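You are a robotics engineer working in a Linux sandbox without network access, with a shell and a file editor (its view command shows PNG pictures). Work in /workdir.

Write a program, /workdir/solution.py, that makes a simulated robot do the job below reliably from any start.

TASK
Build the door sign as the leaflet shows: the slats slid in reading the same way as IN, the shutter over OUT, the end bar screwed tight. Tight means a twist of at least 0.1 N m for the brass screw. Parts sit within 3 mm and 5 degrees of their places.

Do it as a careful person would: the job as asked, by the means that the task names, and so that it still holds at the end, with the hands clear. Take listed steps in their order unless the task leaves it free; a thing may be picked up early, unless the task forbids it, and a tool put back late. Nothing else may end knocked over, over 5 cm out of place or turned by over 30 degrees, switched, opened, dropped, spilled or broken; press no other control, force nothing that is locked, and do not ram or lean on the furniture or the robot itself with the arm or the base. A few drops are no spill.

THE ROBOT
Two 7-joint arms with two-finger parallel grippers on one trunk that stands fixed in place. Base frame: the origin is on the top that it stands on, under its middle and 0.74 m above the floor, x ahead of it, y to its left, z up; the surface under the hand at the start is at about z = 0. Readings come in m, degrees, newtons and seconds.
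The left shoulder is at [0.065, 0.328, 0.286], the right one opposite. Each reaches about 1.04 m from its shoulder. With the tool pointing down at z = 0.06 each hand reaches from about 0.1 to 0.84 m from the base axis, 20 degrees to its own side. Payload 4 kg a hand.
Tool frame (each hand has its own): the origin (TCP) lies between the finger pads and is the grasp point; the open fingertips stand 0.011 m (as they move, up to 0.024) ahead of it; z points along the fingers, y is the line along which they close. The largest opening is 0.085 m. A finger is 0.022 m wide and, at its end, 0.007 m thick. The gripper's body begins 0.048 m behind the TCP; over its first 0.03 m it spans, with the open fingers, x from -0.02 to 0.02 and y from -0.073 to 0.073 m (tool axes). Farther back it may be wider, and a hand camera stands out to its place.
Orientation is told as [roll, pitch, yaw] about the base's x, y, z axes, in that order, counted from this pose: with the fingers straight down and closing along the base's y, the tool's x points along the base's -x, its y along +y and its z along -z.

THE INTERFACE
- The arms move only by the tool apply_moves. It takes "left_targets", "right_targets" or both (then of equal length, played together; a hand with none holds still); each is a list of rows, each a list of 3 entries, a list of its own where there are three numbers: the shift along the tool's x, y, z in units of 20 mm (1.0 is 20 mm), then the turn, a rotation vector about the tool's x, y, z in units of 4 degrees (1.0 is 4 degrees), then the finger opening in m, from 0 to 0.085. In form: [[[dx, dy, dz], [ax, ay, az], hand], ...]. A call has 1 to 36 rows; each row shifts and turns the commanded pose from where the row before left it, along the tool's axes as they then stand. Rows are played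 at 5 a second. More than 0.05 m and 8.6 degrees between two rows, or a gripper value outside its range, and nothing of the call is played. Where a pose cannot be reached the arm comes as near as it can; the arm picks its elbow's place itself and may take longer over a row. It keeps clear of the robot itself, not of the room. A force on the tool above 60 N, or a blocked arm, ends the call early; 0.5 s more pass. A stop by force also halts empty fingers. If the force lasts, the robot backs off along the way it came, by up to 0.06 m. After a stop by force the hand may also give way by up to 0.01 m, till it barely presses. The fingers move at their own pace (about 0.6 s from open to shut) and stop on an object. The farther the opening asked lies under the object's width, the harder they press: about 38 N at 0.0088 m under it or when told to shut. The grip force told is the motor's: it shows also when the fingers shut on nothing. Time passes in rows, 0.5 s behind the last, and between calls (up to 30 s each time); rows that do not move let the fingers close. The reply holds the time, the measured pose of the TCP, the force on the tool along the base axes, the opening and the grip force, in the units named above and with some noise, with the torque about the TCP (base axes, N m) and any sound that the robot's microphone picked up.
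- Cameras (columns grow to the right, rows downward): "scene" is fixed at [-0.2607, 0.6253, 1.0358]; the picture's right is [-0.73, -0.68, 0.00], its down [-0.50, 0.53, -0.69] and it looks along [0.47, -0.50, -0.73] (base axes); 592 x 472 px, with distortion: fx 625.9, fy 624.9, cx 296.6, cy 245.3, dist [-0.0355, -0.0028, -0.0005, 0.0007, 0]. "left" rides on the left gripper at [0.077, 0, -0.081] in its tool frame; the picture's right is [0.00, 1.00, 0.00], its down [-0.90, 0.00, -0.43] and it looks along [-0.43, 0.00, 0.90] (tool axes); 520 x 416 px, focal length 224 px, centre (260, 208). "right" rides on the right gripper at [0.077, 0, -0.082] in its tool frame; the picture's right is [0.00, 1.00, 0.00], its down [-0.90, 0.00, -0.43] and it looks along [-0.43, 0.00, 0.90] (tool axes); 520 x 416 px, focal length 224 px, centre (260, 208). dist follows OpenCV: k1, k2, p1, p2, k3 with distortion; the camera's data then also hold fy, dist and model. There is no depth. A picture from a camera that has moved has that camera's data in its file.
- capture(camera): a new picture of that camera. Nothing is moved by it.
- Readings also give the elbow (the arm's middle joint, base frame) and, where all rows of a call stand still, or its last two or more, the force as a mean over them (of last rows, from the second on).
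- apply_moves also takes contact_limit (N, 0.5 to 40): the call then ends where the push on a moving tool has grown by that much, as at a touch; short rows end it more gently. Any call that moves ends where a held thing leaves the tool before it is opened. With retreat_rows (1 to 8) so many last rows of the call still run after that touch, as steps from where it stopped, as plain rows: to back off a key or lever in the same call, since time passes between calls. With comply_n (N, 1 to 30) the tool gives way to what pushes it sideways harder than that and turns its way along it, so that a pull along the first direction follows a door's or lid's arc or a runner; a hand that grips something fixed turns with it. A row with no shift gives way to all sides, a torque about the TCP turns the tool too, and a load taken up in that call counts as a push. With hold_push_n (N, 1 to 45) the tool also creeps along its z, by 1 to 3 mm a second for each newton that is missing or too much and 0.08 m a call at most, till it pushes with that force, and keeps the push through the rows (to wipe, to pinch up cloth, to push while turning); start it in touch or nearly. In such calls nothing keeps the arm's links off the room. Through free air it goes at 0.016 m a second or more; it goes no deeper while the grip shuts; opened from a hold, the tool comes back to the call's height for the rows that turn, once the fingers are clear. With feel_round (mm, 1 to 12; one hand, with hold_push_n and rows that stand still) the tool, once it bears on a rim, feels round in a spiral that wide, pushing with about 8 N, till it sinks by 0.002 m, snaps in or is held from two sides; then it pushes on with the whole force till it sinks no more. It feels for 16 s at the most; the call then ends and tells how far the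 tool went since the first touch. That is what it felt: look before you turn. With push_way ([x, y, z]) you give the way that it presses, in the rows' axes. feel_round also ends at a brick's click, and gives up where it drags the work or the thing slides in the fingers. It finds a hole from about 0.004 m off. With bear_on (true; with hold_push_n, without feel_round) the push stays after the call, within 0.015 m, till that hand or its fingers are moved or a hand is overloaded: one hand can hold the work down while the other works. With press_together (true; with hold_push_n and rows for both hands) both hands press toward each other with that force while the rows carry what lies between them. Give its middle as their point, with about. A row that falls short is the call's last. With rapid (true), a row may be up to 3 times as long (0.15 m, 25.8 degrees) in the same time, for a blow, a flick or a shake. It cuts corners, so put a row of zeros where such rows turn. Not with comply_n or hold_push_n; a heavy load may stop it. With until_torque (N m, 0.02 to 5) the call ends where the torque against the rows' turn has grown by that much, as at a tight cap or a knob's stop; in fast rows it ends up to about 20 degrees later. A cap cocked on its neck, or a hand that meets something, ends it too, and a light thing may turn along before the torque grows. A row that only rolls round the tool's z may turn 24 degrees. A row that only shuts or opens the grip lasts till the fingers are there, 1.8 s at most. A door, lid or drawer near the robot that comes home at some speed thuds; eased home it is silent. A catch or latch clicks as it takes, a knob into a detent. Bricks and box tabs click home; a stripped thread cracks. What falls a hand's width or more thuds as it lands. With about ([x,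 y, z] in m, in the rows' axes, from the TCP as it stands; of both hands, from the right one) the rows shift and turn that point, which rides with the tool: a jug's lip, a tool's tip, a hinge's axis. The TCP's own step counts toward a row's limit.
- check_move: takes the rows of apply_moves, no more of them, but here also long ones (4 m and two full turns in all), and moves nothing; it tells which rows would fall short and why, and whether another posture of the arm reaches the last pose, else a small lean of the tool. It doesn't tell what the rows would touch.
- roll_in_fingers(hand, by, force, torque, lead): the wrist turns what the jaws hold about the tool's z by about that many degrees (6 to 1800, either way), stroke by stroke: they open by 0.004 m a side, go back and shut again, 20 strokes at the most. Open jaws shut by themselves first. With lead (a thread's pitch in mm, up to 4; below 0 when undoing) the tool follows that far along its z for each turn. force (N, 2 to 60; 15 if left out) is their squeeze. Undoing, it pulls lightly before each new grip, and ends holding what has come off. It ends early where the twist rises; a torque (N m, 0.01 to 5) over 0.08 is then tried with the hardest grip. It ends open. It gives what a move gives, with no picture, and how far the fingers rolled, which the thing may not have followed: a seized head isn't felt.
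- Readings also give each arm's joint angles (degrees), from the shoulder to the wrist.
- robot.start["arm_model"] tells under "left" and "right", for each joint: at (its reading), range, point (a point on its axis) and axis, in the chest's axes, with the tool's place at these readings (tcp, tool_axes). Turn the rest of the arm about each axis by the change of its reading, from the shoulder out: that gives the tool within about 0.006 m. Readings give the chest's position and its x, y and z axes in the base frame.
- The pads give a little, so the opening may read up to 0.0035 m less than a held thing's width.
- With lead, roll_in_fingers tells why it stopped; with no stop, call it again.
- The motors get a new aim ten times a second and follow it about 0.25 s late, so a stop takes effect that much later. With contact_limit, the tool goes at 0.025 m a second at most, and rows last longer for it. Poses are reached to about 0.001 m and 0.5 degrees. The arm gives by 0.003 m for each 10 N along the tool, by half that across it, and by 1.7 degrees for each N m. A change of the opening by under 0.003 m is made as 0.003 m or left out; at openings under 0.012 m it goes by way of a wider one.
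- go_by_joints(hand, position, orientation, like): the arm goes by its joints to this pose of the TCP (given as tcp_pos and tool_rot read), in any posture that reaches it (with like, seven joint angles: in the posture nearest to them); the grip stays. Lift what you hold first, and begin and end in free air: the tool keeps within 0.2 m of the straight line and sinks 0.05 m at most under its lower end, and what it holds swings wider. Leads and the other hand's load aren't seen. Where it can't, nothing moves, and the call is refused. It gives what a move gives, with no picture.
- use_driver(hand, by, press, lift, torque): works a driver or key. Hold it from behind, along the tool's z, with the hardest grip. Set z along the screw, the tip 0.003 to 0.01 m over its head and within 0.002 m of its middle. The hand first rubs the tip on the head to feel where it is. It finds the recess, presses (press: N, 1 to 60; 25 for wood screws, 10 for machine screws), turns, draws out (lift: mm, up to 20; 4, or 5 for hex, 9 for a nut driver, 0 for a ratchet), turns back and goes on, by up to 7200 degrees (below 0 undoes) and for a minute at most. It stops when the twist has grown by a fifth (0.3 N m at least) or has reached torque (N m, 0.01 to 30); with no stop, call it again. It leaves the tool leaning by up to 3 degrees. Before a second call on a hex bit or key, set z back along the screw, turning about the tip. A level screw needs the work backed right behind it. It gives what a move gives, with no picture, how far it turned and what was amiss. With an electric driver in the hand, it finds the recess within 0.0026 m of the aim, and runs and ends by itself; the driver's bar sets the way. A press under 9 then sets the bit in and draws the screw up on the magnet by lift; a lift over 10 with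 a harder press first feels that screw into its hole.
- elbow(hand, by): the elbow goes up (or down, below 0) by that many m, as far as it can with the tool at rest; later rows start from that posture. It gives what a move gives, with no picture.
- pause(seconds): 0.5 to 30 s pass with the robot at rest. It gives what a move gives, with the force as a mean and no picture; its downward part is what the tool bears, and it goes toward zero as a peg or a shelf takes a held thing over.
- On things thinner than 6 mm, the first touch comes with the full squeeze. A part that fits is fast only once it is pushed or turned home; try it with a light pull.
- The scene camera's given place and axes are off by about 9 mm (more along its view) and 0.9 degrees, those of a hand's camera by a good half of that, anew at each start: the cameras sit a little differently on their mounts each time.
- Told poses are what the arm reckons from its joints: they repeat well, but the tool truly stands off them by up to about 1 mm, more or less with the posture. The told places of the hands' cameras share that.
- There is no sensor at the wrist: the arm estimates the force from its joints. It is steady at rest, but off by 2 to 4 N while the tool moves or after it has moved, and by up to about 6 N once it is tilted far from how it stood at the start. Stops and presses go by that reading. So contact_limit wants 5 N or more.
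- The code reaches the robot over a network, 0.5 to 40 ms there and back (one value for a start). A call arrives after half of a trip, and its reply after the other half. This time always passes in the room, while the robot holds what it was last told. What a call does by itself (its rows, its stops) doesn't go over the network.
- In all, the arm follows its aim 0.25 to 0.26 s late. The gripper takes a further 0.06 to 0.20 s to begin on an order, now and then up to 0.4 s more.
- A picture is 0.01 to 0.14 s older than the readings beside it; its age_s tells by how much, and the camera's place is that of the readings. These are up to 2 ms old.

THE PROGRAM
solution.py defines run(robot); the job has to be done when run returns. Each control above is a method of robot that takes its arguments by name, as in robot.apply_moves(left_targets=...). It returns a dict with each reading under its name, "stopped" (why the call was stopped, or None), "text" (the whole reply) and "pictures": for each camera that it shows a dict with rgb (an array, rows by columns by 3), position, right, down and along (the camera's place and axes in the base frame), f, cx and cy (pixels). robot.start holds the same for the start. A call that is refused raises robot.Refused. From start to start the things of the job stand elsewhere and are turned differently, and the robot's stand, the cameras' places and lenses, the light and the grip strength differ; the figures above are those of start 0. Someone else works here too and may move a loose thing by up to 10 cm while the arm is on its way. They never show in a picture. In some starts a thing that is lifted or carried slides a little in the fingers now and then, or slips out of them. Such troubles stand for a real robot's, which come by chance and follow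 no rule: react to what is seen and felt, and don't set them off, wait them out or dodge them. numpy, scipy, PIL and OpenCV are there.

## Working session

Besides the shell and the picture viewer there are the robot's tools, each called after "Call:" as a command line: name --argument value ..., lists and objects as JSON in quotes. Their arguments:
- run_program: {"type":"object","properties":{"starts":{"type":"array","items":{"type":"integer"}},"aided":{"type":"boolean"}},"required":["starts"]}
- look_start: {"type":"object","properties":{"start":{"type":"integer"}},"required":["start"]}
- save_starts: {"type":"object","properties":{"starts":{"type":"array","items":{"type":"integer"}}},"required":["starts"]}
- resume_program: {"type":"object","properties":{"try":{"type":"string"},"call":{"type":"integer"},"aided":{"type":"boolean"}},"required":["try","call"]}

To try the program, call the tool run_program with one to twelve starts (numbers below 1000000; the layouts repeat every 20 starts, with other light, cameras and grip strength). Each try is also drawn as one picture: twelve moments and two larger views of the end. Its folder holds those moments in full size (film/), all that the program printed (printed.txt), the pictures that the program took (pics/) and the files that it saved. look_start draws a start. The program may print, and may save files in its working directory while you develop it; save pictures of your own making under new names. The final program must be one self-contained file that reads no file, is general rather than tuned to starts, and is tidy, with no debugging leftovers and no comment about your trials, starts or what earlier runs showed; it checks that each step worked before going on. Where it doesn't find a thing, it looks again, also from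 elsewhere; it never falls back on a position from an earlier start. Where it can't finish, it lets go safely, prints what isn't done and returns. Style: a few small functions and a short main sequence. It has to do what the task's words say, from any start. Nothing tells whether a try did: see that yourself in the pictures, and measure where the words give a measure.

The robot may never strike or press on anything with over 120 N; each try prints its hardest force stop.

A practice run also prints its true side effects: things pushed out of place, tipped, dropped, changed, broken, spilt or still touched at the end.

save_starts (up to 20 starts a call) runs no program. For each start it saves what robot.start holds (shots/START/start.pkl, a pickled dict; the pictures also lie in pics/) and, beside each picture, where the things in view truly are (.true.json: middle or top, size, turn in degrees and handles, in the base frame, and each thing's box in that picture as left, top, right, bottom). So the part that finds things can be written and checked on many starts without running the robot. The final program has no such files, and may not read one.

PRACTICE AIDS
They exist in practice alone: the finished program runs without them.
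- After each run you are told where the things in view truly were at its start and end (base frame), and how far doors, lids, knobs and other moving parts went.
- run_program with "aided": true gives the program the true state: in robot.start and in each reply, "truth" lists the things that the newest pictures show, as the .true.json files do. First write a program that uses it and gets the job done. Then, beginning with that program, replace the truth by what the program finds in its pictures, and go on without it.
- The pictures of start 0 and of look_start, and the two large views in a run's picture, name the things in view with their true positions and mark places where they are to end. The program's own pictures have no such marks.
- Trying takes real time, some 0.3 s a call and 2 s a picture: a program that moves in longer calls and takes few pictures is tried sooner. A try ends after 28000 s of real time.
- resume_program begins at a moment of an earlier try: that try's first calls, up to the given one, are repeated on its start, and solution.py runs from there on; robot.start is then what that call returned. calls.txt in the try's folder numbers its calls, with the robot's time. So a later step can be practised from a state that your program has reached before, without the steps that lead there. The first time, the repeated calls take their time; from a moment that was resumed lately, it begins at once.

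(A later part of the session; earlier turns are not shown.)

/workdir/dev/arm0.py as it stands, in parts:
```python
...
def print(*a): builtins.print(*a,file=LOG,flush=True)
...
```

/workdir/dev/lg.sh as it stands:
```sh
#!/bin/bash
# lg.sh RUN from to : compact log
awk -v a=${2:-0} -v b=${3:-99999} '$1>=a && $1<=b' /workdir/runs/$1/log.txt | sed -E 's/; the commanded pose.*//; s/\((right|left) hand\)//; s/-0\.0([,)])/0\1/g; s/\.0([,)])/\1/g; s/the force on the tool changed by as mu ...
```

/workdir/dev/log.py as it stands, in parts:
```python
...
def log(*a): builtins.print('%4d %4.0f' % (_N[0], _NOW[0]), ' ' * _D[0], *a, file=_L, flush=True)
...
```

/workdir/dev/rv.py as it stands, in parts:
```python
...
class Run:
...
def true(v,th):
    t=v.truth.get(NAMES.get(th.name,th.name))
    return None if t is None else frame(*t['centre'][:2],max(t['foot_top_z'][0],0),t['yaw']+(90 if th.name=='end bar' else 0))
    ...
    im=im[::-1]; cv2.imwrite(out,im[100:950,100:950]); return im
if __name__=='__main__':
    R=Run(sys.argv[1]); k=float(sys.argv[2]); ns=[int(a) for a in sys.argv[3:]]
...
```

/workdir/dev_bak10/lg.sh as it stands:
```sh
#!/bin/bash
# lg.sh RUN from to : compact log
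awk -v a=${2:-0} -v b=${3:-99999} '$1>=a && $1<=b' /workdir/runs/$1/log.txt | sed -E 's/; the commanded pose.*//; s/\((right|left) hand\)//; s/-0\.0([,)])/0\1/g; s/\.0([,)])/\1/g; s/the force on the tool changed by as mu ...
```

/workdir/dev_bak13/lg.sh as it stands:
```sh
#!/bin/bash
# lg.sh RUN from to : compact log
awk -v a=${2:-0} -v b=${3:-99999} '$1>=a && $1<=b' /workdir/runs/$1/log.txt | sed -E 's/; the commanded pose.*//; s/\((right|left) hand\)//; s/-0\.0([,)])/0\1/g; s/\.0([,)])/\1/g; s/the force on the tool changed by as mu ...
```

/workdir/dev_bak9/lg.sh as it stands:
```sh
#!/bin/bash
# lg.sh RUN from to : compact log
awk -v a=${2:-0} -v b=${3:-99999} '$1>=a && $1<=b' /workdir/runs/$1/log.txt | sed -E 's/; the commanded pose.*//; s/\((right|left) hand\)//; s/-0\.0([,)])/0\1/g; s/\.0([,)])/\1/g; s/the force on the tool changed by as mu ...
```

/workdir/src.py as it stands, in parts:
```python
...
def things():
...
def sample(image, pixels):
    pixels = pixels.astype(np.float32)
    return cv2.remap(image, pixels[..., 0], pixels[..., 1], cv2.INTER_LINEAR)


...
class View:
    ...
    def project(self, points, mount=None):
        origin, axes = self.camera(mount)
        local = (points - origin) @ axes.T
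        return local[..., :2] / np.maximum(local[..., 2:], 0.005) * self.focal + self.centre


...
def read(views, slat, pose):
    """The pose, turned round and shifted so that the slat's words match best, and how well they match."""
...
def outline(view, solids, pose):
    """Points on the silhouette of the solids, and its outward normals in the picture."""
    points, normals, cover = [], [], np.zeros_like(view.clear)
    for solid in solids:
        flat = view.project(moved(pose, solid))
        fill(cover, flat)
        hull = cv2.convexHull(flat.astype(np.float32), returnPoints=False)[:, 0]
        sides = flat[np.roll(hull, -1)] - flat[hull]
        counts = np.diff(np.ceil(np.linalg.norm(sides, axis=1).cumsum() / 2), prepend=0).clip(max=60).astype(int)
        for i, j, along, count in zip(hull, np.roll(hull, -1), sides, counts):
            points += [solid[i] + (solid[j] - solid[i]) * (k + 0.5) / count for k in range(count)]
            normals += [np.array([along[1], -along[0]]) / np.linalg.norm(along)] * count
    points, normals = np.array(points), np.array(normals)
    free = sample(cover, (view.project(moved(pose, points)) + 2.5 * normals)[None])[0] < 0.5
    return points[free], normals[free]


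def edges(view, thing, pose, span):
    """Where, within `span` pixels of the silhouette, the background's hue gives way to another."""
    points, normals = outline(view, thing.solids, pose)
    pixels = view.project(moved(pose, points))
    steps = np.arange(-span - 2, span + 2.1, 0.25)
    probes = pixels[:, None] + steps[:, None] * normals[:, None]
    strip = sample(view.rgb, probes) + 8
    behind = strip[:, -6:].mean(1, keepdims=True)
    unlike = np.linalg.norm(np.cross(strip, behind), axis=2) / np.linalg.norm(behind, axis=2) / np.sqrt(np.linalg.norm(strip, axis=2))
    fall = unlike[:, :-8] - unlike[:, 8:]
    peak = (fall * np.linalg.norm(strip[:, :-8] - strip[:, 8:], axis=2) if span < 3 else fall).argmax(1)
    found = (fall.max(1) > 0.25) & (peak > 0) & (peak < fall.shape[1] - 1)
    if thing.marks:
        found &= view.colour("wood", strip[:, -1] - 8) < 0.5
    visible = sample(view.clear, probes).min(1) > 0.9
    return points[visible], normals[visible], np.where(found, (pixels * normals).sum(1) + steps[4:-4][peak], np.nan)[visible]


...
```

View /tmp/o.png

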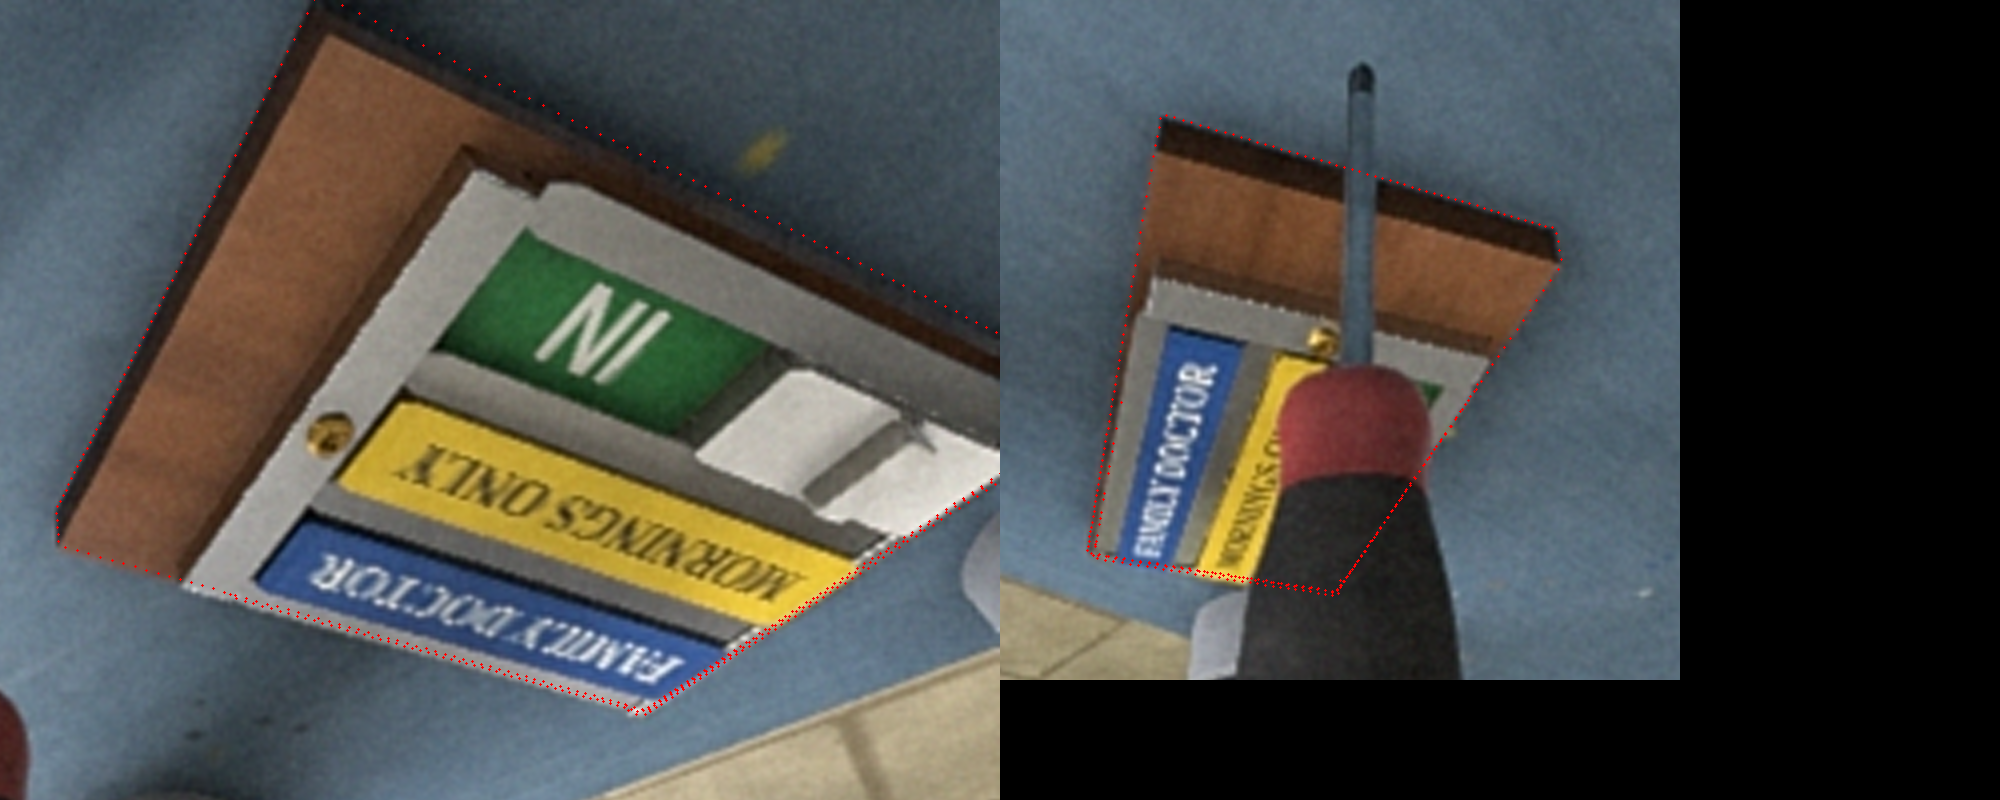

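```bash
cd /workdir; n=$(grep "tighten" runs/069_start122/log.txt | head -1 | awk '{print $1}'); W=150 dev/lg.sh 069_start122 $n 1300 | grep -v -E "elbow|route|confirm v[0-9]+ screwdriver OK|^[0-9]+ [0-9]+ (bring screwdriver|carry|pick OK|clear_lane|inspect)" | head -120
```

```text
489 886 follow [v489] OK s0.85 (133.8,136.5,0,-8.2) true(0.3,-0.4,12,0.2) tilt0
489 886 tighten screwdriver
489 886 shift screwdriver [594] -> [0.9345,R,(-45,0,27.5,0),(313.8,286.5,0,150)] 
489 886 pick R screwdriver (-45,0,27.5,0)
492 890 locate [v492] screwdriver [0.352, 0.272] 0.13 OK (350.8,272.2,0,120.8) true(0.6,-0.6,15,0.2) tilt0
497 895 close_on R screwdriver (-45,0,27.5,0) OK w33.2 f33.8
497 895 lay R (313.8,286.5,0,150)
503 904 bring -> [R,(169.5,29.6,134.7,18.0 p-32)] 
503 904 pick R screwdriver (-78.6,0,23.4,0.0 p55)
509 908 locate [v509] screwdriver [0.314, 0.286] 0.13 OK (315,285.9,0,149.3) true(-0.5,0.8,15,0.7) tilt0
514 914 close_on R screwdriver (-78.6,0,23.4,0.0 p55) OK w33.6 f33.8
525 927 confirm v525 board NO s0.45 (133.8,136.5,0,-8.2) true(0.3,-0.4,12,0.2) tilt0
525 927 locate [v525] board [0.134, 0.136] 0.13 0.15 NO (133.8,136.5,0,-8.2) true(0.3,-0.4,12,0.2) tilt0
525 927 put_aside screwdriver
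525 927 lay R (313.8,256.5,0,150)
540 946 follow [v540] OK s0.88 (133.7,136.6,0,-8.2) true(0.3,-0.5,12,0.2) tilt0
540 946 bring -> [R,(129.2,16.5,102,18.0 p-87)] 
540 946 pick R screwdriver (-78.6,0,23.4,0.0 p55)
546 952 locate [v546] screwdriver [0.314, 0.256] 0.13 OK (312.3,255.9,0,148.9) true(-0.2,0.9,15,1.1) tilt0
551 956 close_on R screwdriver (-78.6,0,23.4,0.0 p55) OK w33.6 f33.2
561 969 confirm v561 board NO s0.49 (133.7,136.6,0,-8.2) true(0.3,-0.5,12,0.2) tilt0
561 969 locate [v561] board [0.134, 0.137] 0.13 0.15 NO (133.7,136.6,0,-8.2) true(0.3,-0.5,12,0.2) tilt0
561 969 put_aside screwdriver
561 969 lay R (313.7,256.6,0,150)
579 990 follow [v579] OK s0.86 (134.1,136.9,0,-8.4) true(0.1,-0.9,12,0.4) tilt0
579 990 bring -> [R,(129.2,16.5,102,18.0 p-87)] 
579 990 pick R screwdriver (-78.6,0,23.4,0.0 p55)
583 995 locate [v583] screwdriver [0.314, 0.257] 0.13 OK (313.3,256.6,0,150.4) true(-0.5,1.5,15,0.6) tilt0
588 999 close_on R screwdriver (-78.6,0,23.4,0.0 p55) OK w33.6 f34.4
597 1010 confirm v597 board NO s0.44 (134.1,136.9,0,-8.4) true(0.1,-0.9,12,0.4) tilt0
597 1010 locate [v597] board [0.134, 0.137] 0.13 0.15 NO (134.1,136.9,0,-8.4) true(0.1,-0.9,12,0.4) tilt0
597 1010 put_aside screwdriver
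597 1010 lay R (314.1,256.9,0,150)
613 1029 follow [v613] OK s0.87 (133.9,136,0,-7.9) true(0.1,0,12,-0.1) tilt0
613 1029 bring -> [R,(129.2,16.5,102,18.0 p-87)] 
613 1029 pick R screwdriver (-78.6,0,23.4,0.0 p55)
618 1034 locate [v618] screwdriver [0.314, 0.257] 0.13 OK (313,256.8,0,149.7) true(-0.4,0.7,15,0.3) tilt0
623 1039 close_on R screwdriver (-78.6,0,23.4,0.0 p55) OK w33.6 f33.7
632 1051 confirm v632 board NO s0.46 (133.9,136,0,-7.9) true(0.1,0,12,-0.1) tilt0
632 1051 locate [v632] board [0.134, 0.136] 0.13 0.15 NO (133.9,136,0,-7.9) true(0.1,0,12,-0.1) tilt0
632 1051 put_aside screwdriver
632 1051 lay R (313.9,256,0,150)
650 1073 follow [v650] OK s0.86 (133.7,136.5,0,-8.1) true(0.3,-0.4,12,0.1) tilt0
650 1073 bring -> [R,(129.2,16.5,102,18.0 p-87)] 
650 1073 pick R screwdriver (-78.6,0,23.4,0.0 p55)
656 1079 locate [v656] screwdriver [0.314, 0.256] 0.13 OK (313.4,255.9,0,150.5) true(-0.1,1,15,0.5) tilt0
661 1084 close_on R screwdriver (-78.6,0,23.4,0.0 p55) OK w33.6 f33.7
669 1094 confirm v669 board NO s0.48 (133.7,136.5,0,-8.1) true(0.3,-0.4,12,0.1) tilt0
669 1094 locate [v669] board [0.134, 0.136] 0.13 0.15 NO (133.7,136.5,0,-8.1) true(0.3,-0.4,12,0.1) tilt0
669 1094 put_aside screwdriver
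669 1094 lay R (313.7,256.5,0,150)
685 1114 follow [v685] OK s0.87 (133.9,136.7,0,-8.1) true(0.2,-0.6,12,0.1) tilt0
685 1114 bring -> [R,(129.2,16.5,102,18.0 p-87)] 
685 1114 pick R screwdriver (-78.6,0,23.4,0.0 p55)
691 1120 locate [v691] screwdriver [0.314, 0.256] 0.13 OK (312.7,256,0,149.1) true(-0.8,0.7,15,0.9) tilt0
696 1125 close_on R screwdriver (-78.6,0,23.4,0.0 p55) OK w33.6 f34.0
697 1127 ! r wanted (380.4,215.4,50.7,149.1 p55) at (381.4,216.5,56,149.4 p55) w0.0 stopped in row 5 : the held thing left the tool
698 1128 find screwdriver
716 1146 follow [v704,v708,v716] OK s0.81 (132.7,135.9,0,-8.1) true(1.2,0.3,12,0.1) tilt0
716 1146 locate [v704,v708,v716] screwdriver [0.381, 0.216] 0.25 0.22 True OK (317.6,257.5,0,146.7) true(0.2,0.7,15,0.3) tilt0
716 1146 bring -> [R,(129.2,16.5,102,18.0 p-87)] 
716 1146 pick R screwdriver (-78.6,0,23.4,0.0 p55)
726 1164 locate [v726] screwdriver [0.318, 0.257] 0.13 OK (317.4,258.4,0,146.5) true(-0.5,1.4,15,0.5) tilt0
731 1168 close_on R screwdriver (-78.6,0,23.4,0.0 p55) OK w33.2 f33.9
739 1179 confirm v739 board NO s0.47 (132.7,135.9,0,-8.1) true(1.2,0.3,12,0.1) tilt0
739 1179 locate [v739] board [0.133, 0.136] 0.13 0.15 NO (132.7,135.9,0,-8.1) true(1.2,0.3,12,0.1) tilt0
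739 1179 put_aside screwdriver
739 1179 lay R (312.7,255.9,0,150)
755 1199 follow [v755] OK s0.88 (133.8,136.7,0,-8.2) true(0.3,-0.7,12,0.2) tilt0
755 1199 bring -> [R,(129.2,16.5,102,18.0 p-87)] 
755 1199 pick R screwdriver (-78.6,0,23.4,0.0 p55)
761 1204 locate [v761] screwdriver [0.313, 0.256] 0.13 OK (312.7,254.8,0,149.4) true(-0.7,0.6,15,0.6) tilt0
766 1210 close_on R screwdriver (-78.6,0,23.4,0.0 p55) OK w33.6 f33.9
777 1224 confirm v777 board NO s0.47 (133.8,136.7,0,-8.2) true(0.3,-0.7,12,0.2) tilt0
777 1224 locate [v777] board [0.134, 0.137] 0.13 0.15 NO (133.8,136.7,0,-8.2) true(0.3,-0.7,12,0.2) tilt0
777 1224 put_aside screwdriver
777 1224 lay R (313.8,256.7,0,150)
792 1243 follow [v792] OK s0.88 (133.8,136.2,0,-7.9) true(0.2,-0.2,12,-0.1) tilt0
792 1243 bring -> [R,(129.2,16.5,102,18.0 p-87)] 
792 1243 pick R screwdriver (-78.6,0,23.4,0.0 p55)
798 1249 locate [v798] screwdriver [0.314, 0.257] 0.13 OK (313.4,256.5,0,149.1) true(-1.3,1,15,0.9) tilt0
803 1253 close_on R screwdriver (-78.6,0,23.4,0.0 p55) OK w33.6 f33.7
810 1262 confirm v810 board NO s0.51 (133.8,136.2,0,-7.9) true(0.2,-0.2,12,-0.1) tilt0
810 1262 locate [v810] board [0.134, 0.136] 0.13 0.15 NO (133.8,136.2,0,-7.9) true(0.2,-0.2,12,-0.1) tilt0
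810 1262 put_aside screwdriver
810 1262 lay R (313.8,256.2,0,150)
816 1270 ! r wanted (382,216.8,50.4,150.0 p55) at (362.2,199.6,106.2,118.0 p35) w0.0 stopped in row 4 : the held thing left the tool
816 1270 find screwdriver
831 1285 follow [v821,v825,v831] OK s0.77 (133,136.2,0,-8.1) true(1.1,0,12,0.1) tilt0
831 1285 locate [v821,v825,v831] screwdriver [0.362, 0.2] 0.25 0.22 True OK (336.4,239.9,0,103.2) true(1.1,0.2,15,0.8) tilt0
837 1297 follow [v837] OK s0.86 (133.8,136.5,0,-8.2) true(0.2,-0.5,12,0.2) tilt0
837 1297 bring -> [R,(129.2,16.5,102,18.0 p-87)] 
837 1297 shift screwdriver [594] -> [0.9349,R,(-45,0,27.5,0),(313.8,286.5,0,150)] 
837 1297 pick R screwdriver (-45,0,27.5,0)
840 1302 locate [v840] screwdriver [0.336, 0.24] 0.13 OK (336.2,239,0,103.7) true(2,-0.3,15,0.3) tilt0
845 1307 close_on R screwdriver (-45,0,27.5,0) OK w33.2 f33.3
845 1307 lay R (313.8,286.5,0,150)
847 1311 ! r wanted (353.6,263.6,55,150) at (353.7,263.4,54.4,150.1) w0.0 stopped in row 8 : the held thing left the tool
848 1312 find screwdriver
861 1325 follow [v853,v857,v861] OK s0.82 (132.9,135.5,0,-7.9) true(1,0.6,12,-0.1) tilt0
861 1325 locate [v853,v857,v861] screwdriver [0.354, 0.263] 0.25 0.22 True OK (317.6,267.9,0,142.5) true(0.6,0.3,15,0.5) tilt0
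861 1325 bring -> [R,(161.8,43.3,134.7,47.7 p-32)] 
861 1325 pick R screwdriver (-78.6,0,23.4,0.0 p55)
872 1343 locate [v872] screwdriver [0.318, 0.268] 0.13 OK (317.3,268.8,0,142.4) true(-0.2,0.8,15,0.6) tilt0
877 1348 close_on R screwdriver (-78.6,0,23.4,0.0 p55) OK w33.6 f33.4
884 1359 confirm v884 board NO s0.48 (132.9,135.5,0,-7.9) true(1,0.6,12,-0.1) tilt0
884 1359 locate [v884] board [0.133, 0.136] 0.13 0.15 NO (132.9,135.5,0,-7.9) true(1,0.6,12,-0.1) tilt0
884 1359 put_aside screwdriver
884 1359 lay R (312.9,255.5,0,150)
901 1380 follow [v901] OK s0.86 (133.8,136.1,0,-7.9) true(0.2,-0.1,12,-0.1) tilt0
901 1380 bring -> [R,(129.2,16.5,102,18.0 p-87)] 
901 1380 pick R screwdriver (-78.6,0,23.4,0.0 p55)
905 1384 locate [v905] screwdriver [0.313, 0.256] 0.13 OK (312.9,255.5,0,150.7) true(-0.8,1.3,15,0.3) tilt0
910 1390 close_on R screwdriver (-78.6,0,23.4,0.0 p55) OK w33.6 f34.1
919 1400 confirm v919 board NO s0.46 (133.8,136.1,0,-7.9) true(0.2,-0.1,12,-0.1) tilt0
919 1400 locate [v919] board [0.134, 0.136] 0.13 0.15 NO (133.8,136.1,0,-7.9) true(0.2,-0.1,12,-0.1) tilt0
919 1400 put_aside screwdriver
919 1400 lay R (313.8,256.1,0,150)
934 1419 follow [v934] OK s0.85 (134,135.9,0,-7.9) true(-0.1,0.1,12,-0.1) tilt0
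934 1419 bring -> [R,(129.2,16.5,102,18.0 p-87)] 
```

```bash
cd /workdir; cat > /tmp/ds.py <<'E'
import sys,re; sys.path.insert(0,'/workdir/dev')
from rv import *
import random
random.seed(1)
D=[]
for d in sorted(glob.glob('/workdir/runs/06[459]*')):
    R=Run(os.path.basename(d)); log=open(d+'/log.txt').read()
    ns=sorted({int(n) for n in re.findall(r'confirm +v(\d+) board',log)+re.findall(r'follow +\[v(\d+)\]',log)})
    groups={}
    for n in ns: groups.setdefault(R.V[R.index[n]]['load'],[]).append(n)
    for load,ns in groups.items():
        for n in random.sample(ns,min(len(ns),{'screwdriver':8,None:4}.get(load,1))):
            v=R[n]; b=things()[0]; T=true(v,b)
            if T is None: continue
            fitted=[k for k in ('name slat','hours slat','shutter','end bar') if v.poses[k] is None]
            v.arm.load=v.arm.load and types.SimpleNamespace(name=load)
            v.d=None; v.truth=None; v.raw=None; v.clear=v.clear.astype(np.uint8)
            D.append(dict(run=d[-12:],n=n,load=load,view=v,T=T,prior=v.poses['board'],fitted=fitted))
print(len(D)); pickle.dump(D,open('/tmp/boardviews.pkl','wb'))
import collections; print(collections.Counter(x['load'] for x in D))
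E
python3 /tmp/ds.py; ls -la /tmp/boardviews.pkl
```

```text
528
Counter({'screwdriver': 227, None: 136, 'name slat': 34, 'hours slat': 34, 'shutter': 33, 'end bar': 33, 'screw': 31})
-rw-r--r-- 1 agent agent 457516716 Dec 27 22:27 /tmp/boardviews.pkl
```

```bash
cd /workdir; cat > /tmp/ev.py <<'E'
import os; os.environ['OMP_NUM_THREADS']='1'
import sys,re,pickle,types; sys.path.insert(0,'/workdir/dev'); sys.path.insert(0,'/workdir')
import numpy as np, src, cv2
cv2.setNumThreads(1)
from multiprocessing import Pool
D=pickle.load(open('/tmp/boardviews.pkl','rb'))
for x in D: x['view'].clear=x['view'].clear.astype(np.float32)
SRC=open('/workdir/src.py').read()
def module(subs):
    s=SRC
    for a,b in subs: assert a in s,a; s=s.replace(a,b)
    m={}; exec(s,m); return m
def board(m,fitted,add):
    T=m['things'](); b=T[0]; f=m['frame']
    places={'name slat':f(-.02,.03575,.016),'hours slat':f(-.02,0,.016),'shutter':f(-.0598,-.03575,.016),'end bar':f(.07,0,.0103,90)}
    if add:
        for t in T[1:5]:
            if t.name in fitted: b.solids.extend(m['moved'](places[t.name],s) for s in t.solids[-1 if t.name!='shutter' else 1:])
    return b
def one(a):
    i,off=a; x=D[i]; b=board(M,x['fitted'],ADD); f=M['frame']
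    p,s=M['refine']([x['view']],b,x['T']@f(*off))
    e=np.linalg.inv(x['T']@f(.07))@p@f(.07)
    return s,e[0,3]*1e3,e[1,3]*1e3,M['heading'](e)
def test(name,subs=(),add=True,far=False):
    global M,ADD; M=module(subs); ADD=add
    rs=np.random.RandomState(0); offs=[(rs.randn()*.002,rs.randn()*.002,0,rs.randn()*1.5) for _ in D]
    if far: offs=[(*(rs.uniform(.015,.07)*np.array([np.cos(a),np.sin(a)])*[1,rs.rand()<.5]),0,rs.randn()*8*(rs.rand()<.5)) for a in rs.uniform(0,6.28,len(D))]
    with Pool(2) as P: r=np.array(P.map(one,list(enumerate(offs)),8))
    print(name)
    err=np.hypot(r[:,1],r[:,2])
    for g,k in (('driver',[x['load']=='screwdriver' for x in D]),('empty',[x['load'] is None for x in D]),('other',[x['load'] not in (None,'screwdriver') for x in D])):
        k=np.array(k); ok=k&(r[:,0]>.55)
        if far: print('  %-7s accepted %d wrong %d worst wrong share %s'%(g,ok.sum(),(ok&(err>3)).sum(),np.round(np.sort(r[k&(err>3),0])[-4:],2)))
        else: print('  %-7s fail %d/%d share p1 %.2f p5 %.2f p50 %.2f | err p50 %.2f p95 %.2f max %.1f | yaw p95 %.2f max %.1f'%(g,(k&~ok).sum(),k.sum(),*np.percentile(r[k,0],[1,5,50]),*np.percentile(err[ok],[50,95,100]),*np.percentile(abs(r[ok,3]),[95,100])),flush=True)
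    return r
if __name__=='__main__':
    test('base',add=False); test('fitted')
    A=[('+ 2.5 * normals','+ 1.5 * normals')]
    test('fitted 1.5',A)
    for c in (3,2):
        test('clip %s'%c,A+[('fall = unlike[:, :-8] - unlike[:, 8:]','unlike = np.tanh(unlike / %s) * %s if span > 3 else unlike\n    fall = unlike[:, :-8] - unlike[:, 8:]'%(c,c))])
E
time python3 /tmp/ev.py
```

```text
base
  driver  fail 28/227 share p1 0.34 p5 0.43 p50 0.81 | err p50 1.19 p95 6.90 max 8.2 | yaw p95 0.90 max 1.2
  empty   fail 3/136 share p1 0.22 p5 0.68 p50 0.84 | err p50 0.73 p95 1.72 max 2.6 | yaw p95 0.68 max 1.1
  other   fail 11/165 share p1 0.33 p5 0.51 p50 0.93 | err p50 0.73 p95 2.02 max 2.7 | yaw p95 0.63 max 1.2
fitted
  driver  fail 29/227 share p1 0.31 p5 0.41 p50 0.81 | err p50 1.13 p95 6.68 max 8.2 | yaw p95 0.93 max 1.2
  empty   fail 3/136 share p1 0.22 p5 0.68 p50 0.84 | err p50 0.73 p95 1.72 max 2.6 | yaw p95 0.68 max 1.1
  other   fail 11/165 share p1 0.35 p5 0.51 p50 0.93 | err p50 0.74 p95 1.93 max 2.6 | yaw p95 0.64 max 1.2
fitted 1.5
  driver  fail 17/227 share p1 0.35 p5 0.41 p50 0.87 | err p50 1.13 p95 6.92 max 8.4 | yaw p95 0.94 max 1.3
  empty   fail 3/136 share p1 0.21 p5 0.82 p50 0.96 | err p50 0.76 p95 1.72 max 4.2 | yaw p95 0.63 max 1.1
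  other   fail 9/165 share p1 0.34 p5 0.54 p50 0.94 | err p50 0.73 p95 1.91 max 2.6 | yaw p95 0.62 max 1.2
clip 3
  driver  fail 20/227 share p1 0.34 p5 0.41 p50 0.88 | err p50 1.03 p95 6.85 max 8.3 | yaw p95 1.10 max 1.6
  empty   fail 2/136 share p1 0.53 p5 0.86 p50 0.97 | err p50 0.78 p95 1.75 max 4.8 | yaw p95 0.64 max 1.1
  other   fail 8/165 share p1 0.37 p5 0.57 p50 0.94 | err p50 0.73 p95 1.81 max 2.6 | yaw p95 0.63 max 1.2
clip 2
  driver  fail 16/227 share p1 0.36 p5 0.45 p50 0.89 | err p50 0.96 p95 3.30 max 8.3 | yaw p95 0.92 max 1.6
  empty   fail 2/136 share p1 0.51 p5 0.82 p50 0.96 | err p50 0.79 p95 1.96 max 8.4 | yaw p95 0.64 max 1.1
  other   fail 5/165 share p1 0.36 p5 0.68 p50 0.94 | err p50 0.73 p95 1.81 max 2.6 | yaw p95 0.65 max 1.2
real	2m25.249s
user	4m30.331s
sys	0m12.907s
```

```bash
cd /workdir; cat > /tmp/ev2.py <<'E'
import sys; sys.path.insert(0,'/tmp')
import ev; from ev import *
A=[('+ 2.5 * normals','+ 1.5 * normals')]; c=2
r=test('clip 2',A+[('fall = unlike[:, :-8] - unlike[:, 8:]','unlike = np.tanh(unlike / %s) * %s if span > 3 else unlike\n    fall = unlike[:, :-8] - unlike[:, 8:]'%(c,c))])
M=ev.M; bad=[i for i in range(len(D)) if r[i,0]<.6 or np.hypot(*r[i,1:3])>3]
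for i in bad: print(i,D[i]['run'],D[i]['n'],D[i]['load'],np.round(r[i],2))
seen=set(); ims=[]
for i in bad:
    x=D[i]; key=(x['run'],x['load'])
    if key in seen: continue
    seen.add(key); v=x['view']; b=board(M,x['fitted'],True); im=v.picture[...,::-1].copy()
    pts,nr,s=M['edges'](v,b,x['T'],10); u=v.project(M['moved'](x['T'],pts)); w=u+nr*(s-(u*nr).sum(1))[:,None]
    for a in u: cv2.circle(im,tuple(np.round(a).astype(int).tolist()),0,(0,0,255))
    for a in w[~np.isnan(s)]: cv2.circle(im,tuple(np.round(a).astype(int).tolist()),0,(0,255,0))
    cv2.putText(im,'%d %s %s'%(i,x['run'],x['n']),(4,400),0,.55,(0,255,255),2); ims.append(im)
ims=ims[:12]; ims+=[0*ims[0]]*(-len(ims)%4)
cv2.imwrite('/tmp/o.png',np.vstack([np.hstack(ims[k:k+4]) for k in range(0,len(ims),4)]))
E
python3 /tmp/ev2.py
```

```text
clip 2
  driver  fail 16/227 share p1 0.36 p5 0.45 p50 0.89 | err p50 0.96 p95 3.30 max 8.3 | yaw p95 0.92 max 1.6
  empty   fail 2/136 share p1 0.51 p5 0.82 p50 0.96 | err p50 0.79 p95 1.96 max 8.4 | yaw p95 0.64 max 1.1
  other   fail 5/165 share p1 0.36 p5 0.68 p50 0.94 | err p50 0.73 p95 1.81 max 2.6 | yaw p95 0.65 max 1.2
8 064_start100 353 screw [ 0.31 -2.73 -0.33  3.25]
13 064_start100 504 screwdriver [ 0.32 -1.13 -1.97  4.87]
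24 064_start101 418 screwdriver [ 0.7  -3.19  0.75 -0.06]
28 064_start101 395 screwdriver [ 0.38  2.72 -0.07  0.43]
45 064_start102 513 screwdriver [ 0.74 -2.97  1.12  0.51]
55 064_start106 243 shutter [   0.15 -119.09    3.76    2.59]
56 064_start106 420 end bar [ 0.58 -1.15  0.49  0.07]
90 064_start109 212 end bar [ 0.39 -0.79 -0.29  1.77]
92 064_start109 495 screwdriver [ 0.43 -0.17 -0.16 -0.37]
108 064_start110 325 screw [ 0.38 -0.08  0.99  2.07]
110 064_start110 468 screwdriver [ 0.81 -0.2  -8.27 -0.3 ]
111 064_start110 516 screwdriver [ 0.86  0.91 -6.92  0.62]
114 064_start110 522 screwdriver [ 0.85  1.01 -6.73  0.47]
115 064_start110 485 screwdriver [ 0.45 -0.68 -0.53  2.58]
116 064_start110 519 screwdriver [ 0.88  0.99 -6.91  0.56]
159 064_start116 419 screwdriver [ 0.4  -1.04 -1.31  3.18]
160 064_start116 399 screwdriver [ 0.93 -0.04 -8.27 -0.25]
162 064_start116 537 screwdriver [ 0.92 -0.86 -8.13 -0.26]
163 064_start116 465 screwdriver [ 0.38 -1.26 -2.4   3.53]
210 065_start120 396 screwdriver [ 0.38 -0.74 -3.11  3.38]
213 065_start120 401 screwdriver [ 0.36 -0.53 -2.81  3.84]
214 065_start120 404 screwdriver [ 0.28 -0.37 -3.49  4.84]
250 065_start128 502 screwdriver [ 0.45 -1.1  -1.35  3.49]
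252 065_start128 544 screwdriver [ 0.39 -0.95 -2.32  3.75]
255 065_start128 538 screwdriver [ 0.81 -0.1  -7.42  0.38]
292 065_start133 219 None [ 0.66 -0.19 -8.4  -0.06]
307 065_start136 434 screwdriver [0.46 0.52 1.12 0.69]
318 065_start137 112 None [  0.1  -10.51  -1.3   -0.66]
324 065_start137 470 screwdriver [ 0.89  0.38 -6.4  -0.03]
326 065_start137 508 screwdriver [ 0.78 -0.81 -7.86  0.34]
339 069_start122 272 end bar [ 0.58 -0.   -0.71 -0.88]
351 069_start123 92 None [ 0.43 -1.72 11.37  0.5 ]
368 069_start124 558 None [ 0.68 -0.07 -7.65  0.03]
371 069_start124 137 hours slat [ 0.45  0.38 12.36  0.31]
426 069_start133 647 screwdriver [ 0.84  0.28 -3.03 -0.32]
430 069_start133 662 screwdriver [ 0.53 -0.75 -0.5   0.5 ]
445 069_start141 726 screwdriver [0.43 0.05 0.02 2.54]
486 069_start150 764 screwdriver [0.67 0.38 3.3  0.23]
489 069_start150 739 screwdriver [ 0.38 -0.47  0.89  3.39]
506 069_start154 1094 screwdriver [ 0.49 -3.84 -0.22  4.18]
513 069_start158 117 None [ 0.98 -4.51 -0.5  -0.25]
521 069_start158 609 screwdriver [ 0.73 -3.4  -0.24  0.54]
```

View /tmp/o.png

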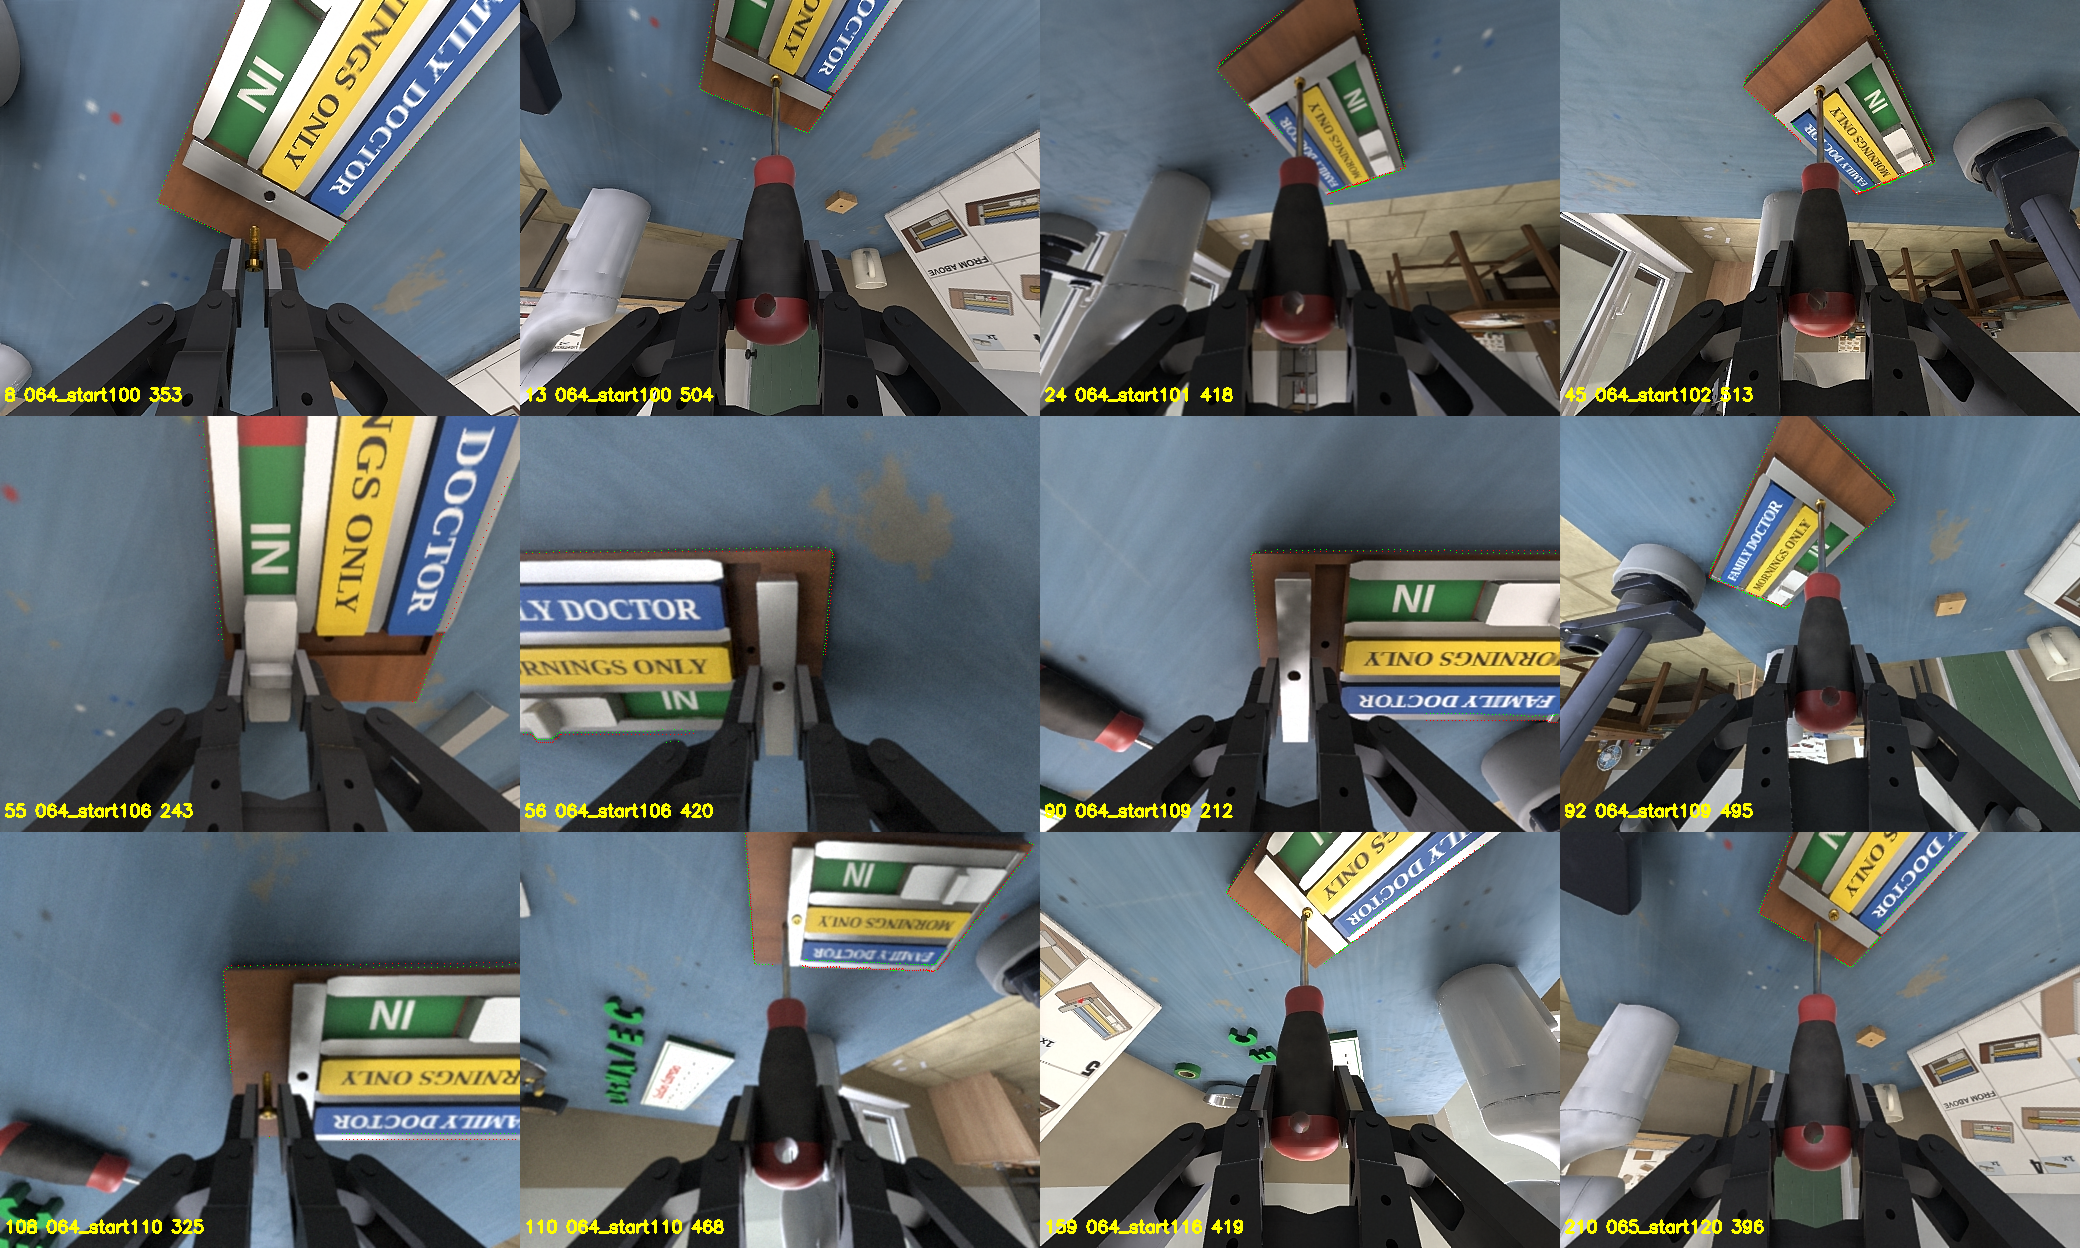

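```bash
cd /workdir; cat > /tmp/ev3.py <<'E'
import sys; sys.path.insert(0,'/tmp')
import ev; from ev import *
A=[('+ 2.5 * normals','+ 1.5 * normals')]
def V(c,sp): return A+[('fall = unlike[:, :-8] - unlike[:, 8:]','unlike = np.tanh(np.maximum.accumulate(unlike[:, ::-1], 1)[:, ::-1] / %s) * %s if span > %s else unlike\n    fall = unlike[:, :-8] - unlike[:, 8:]'%(c,c,sp))]
if __name__=='__main__':
  for c,sp in ((2,3),(1.3,3),(1.3,2),(.9,2)):
    r=test('acc %s %s'%(c,sp),V(c,sp))
  print([(i,np.round(r[i],1).tolist()) for i in range(len(D)) if r[i,0]<.6 or np.hypot(*r[i,1:3])>3])
E
python3 /tmp/ev3.py
```

```text
acc 2 3
  driver  fail 3/227 share p1 0.52 p5 0.73 p50 0.90 | err p50 0.93 p95 2.69 max 3.6 | yaw p95 0.86 max 1.6
  empty   fail 2/136 share p1 0.53 p5 0.86 p50 0.96 | err p50 0.77 p95 1.73 max 4.6 | yaw p95 0.66 max 1.1
  other   fail 2/165 share p1 0.52 p5 0.70 p50 0.94 | err p50 0.73 p95 1.87 max 2.6 | yaw p95 0.63 max 1.2
acc 1.3 3
  driver  fail 4/227 share p1 0.50 p5 0.73 p50 0.90 | err p50 0.91 p95 2.65 max 3.5 | yaw p95 0.87 max 1.6
  empty   fail 1/136 share p1 0.70 p5 0.86 p50 0.96 | err p50 0.76 p95 1.68 max 6.8 | yaw p95 0.67 max 1.0
  other   fail 4/165 share p1 0.41 p5 0.69 p50 0.94 | err p50 0.74 p95 1.99 max 6.8 | yaw p95 0.62 max 1.2
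acc 1.3 2
  driver  fail 6/227 share p1 0.49 p5 0.68 p50 0.90 | err p50 0.89 p95 2.23 max 2.8 | yaw p95 0.90 max 1.6
  empty   fail 1/136 share p1 0.62 p5 0.85 p50 0.96 | err p50 0.75 p95 1.68 max 6.8 | yaw p95 0.64 max 1.1
  other   fail 3/165 share p1 0.48 p5 0.64 p50 0.94 | err p50 0.69 p95 1.86 max 6.7 | yaw p95 0.63 max 1.2
acc 0.9 2
  driver  fail 4/227 share p1 0.50 p5 0.67 p50 0.89 | err p50 0.89 p95 2.20 max 2.7 | yaw p95 0.91 max 1.6
  empty   fail 0/136 share p1 0.62 p5 0.88 p50 0.96 | err p50 0.77 p95 1.69 max 10.4 | yaw p95 0.67 max 1.1
  other   fail 3/165 share p1 0.41 p5 0.66 p50 0.94 | err p50 0.69 p95 1.84 max 7.1 | yaw p95 0.62 max 1.2
[(24, [0.6, -0.1, 0.2, -0.6]), (30, [0.6, 0.6, -0.5, -0.6]), (41, [0.5, -0.2, 1.7, 0.4]), (52, [0.6, -0.3, 2.2, 0.4]), (55, [0.1, -20.4, 2.3, 0.4]), (56, [0.6, -1.0, 3.2, 0.3]), (90, [0.6, 0.6, -1.2, -0.5]), (296, [0.8, 7.1, -0.9, -0.5]), (307, [0.4, 0.9, 1.2, 0.7]), (351, [0.6, 0.1, 10.4, 0.3]), (371, [0.4, 0.4, 12.4, 0.3]), (391, [0.3, 7.0, 0.0, -0.0]), (393, [0.6, -1.9, -1.0, 0.0]), (394, [0.6, -0.2, -0.6, -0.3]), (432, [0.5, -0.7, -0.7, -0.1]), (527, [0.5, -0.3, 0.0, 0.1])]
```

```bash
cd /workdir; cat > /tmp/ev2.py <<'E'
import sys; sys.path.insert(0,'/tmp')
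import ev; from ev import *; from ev3 import V
r=test('acc 2',V(1.7,3))
M=ev.M; bad=[i for i in range(len(D)) if r[i,0]<.65 or np.hypot(*r[i,1:3])>3.3]
for i in bad: print(i,D[i]['run'],D[i]['n'],D[i]['load'],np.round(r[i],2))
seen=set(); ims=[]
for i in bad:
    x=D[i]; key=(x['run'],x['load'])
    if key in seen: continue
    seen.add(key); v=x['view']; b=board(M,x['fitted'],True); im=v.picture[...,::-1].copy()
    pts,nr,s=M['edges'](v,b,x['T'],10); u=v.project(M['moved'](x['T'],pts)); w=u+nr*(s-(u*nr).sum(1))[:,None]
    for a in u: cv2.circle(im,tuple(np.round(a).astype(int).tolist()),0,(0,0,255))
    for a in w[~np.isnan(s)]: cv2.circle(im,tuple(np.round(a).astype(int).tolist()),0,(0,255,0))
    cv2.putText(im,'%d %s %s'%(i,x['run'],x['n']),(4,400),0,.55,(0,255,255),2); ims.append(im)
ims=ims[:12]; ims+=[0*ims[0]]*(-len(ims)%4)
cv2.imwrite('/tmp/o.png',np.vstack([np.hstack(ims[k:k+4]) for k in range(0,len(ims),4)]))
E
python3 /tmp/ev2.py
```

```text
acc 2
  driver  fail 5/227 share p1 0.46 p5 0.73 p50 0.91 | err p50 0.93 p95 2.67 max 3.3 | yaw p95 0.86 max 1.6
  empty   fail 2/136 share p1 0.53 p5 0.86 p50 0.96 | err p50 0.75 p95 1.70 max 4.1 | yaw p95 0.66 max 1.1
  other   fail 3/165 share p1 0.45 p5 0.69 p50 0.94 | err p50 0.71 p95 1.90 max 2.6 | yaw p95 0.61 max 1.2
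28 064_start101 395 screwdriver [ 0.36  2.55 -0.05  0.45]
55 064_start106 243 shutter [  0.14 -10.35   2.34   0.35]
56 064_start106 420 end bar [ 0.56 -1.16  0.5   0.05]
92 064_start109 495 screwdriver [ 0.47  0.12 -0.19 -0.39]
183 064_start118 653 screwdriver [ 0.64  0.95 -0.72 -0.57]
216 065_start122 92 None [ 0.96 -3.99  0.8  -0.13]
307 065_start136 434 screwdriver [0.46 0.59 1.2  0.71]
318 065_start137 112 None [  0.1  -11.88  -1.05  -0.34]
339 069_start122 272 end bar [ 0.61 -0.22  0.13 -0.55]
351 069_start123 92 None [ 0.43 -1.66 11.17  0.43]
371 069_start124 137 hours slat [ 0.44  0.38 12.46  0.31]
391 069_start125 375 screw [ 0.46  4.72  0.03 -0.  ]
430 069_start133 662 screwdriver [ 0.5  -1.89 -0.58  0.43]
485 069_start150 497 screw [ 0.58  1.28  0.65 -0.02]
486 069_start150 764 screwdriver [0.7  0.35 3.28 0.21]
521 069_start158 609 screwdriver [ 0.39 -1.43 -0.24  0.36]
```

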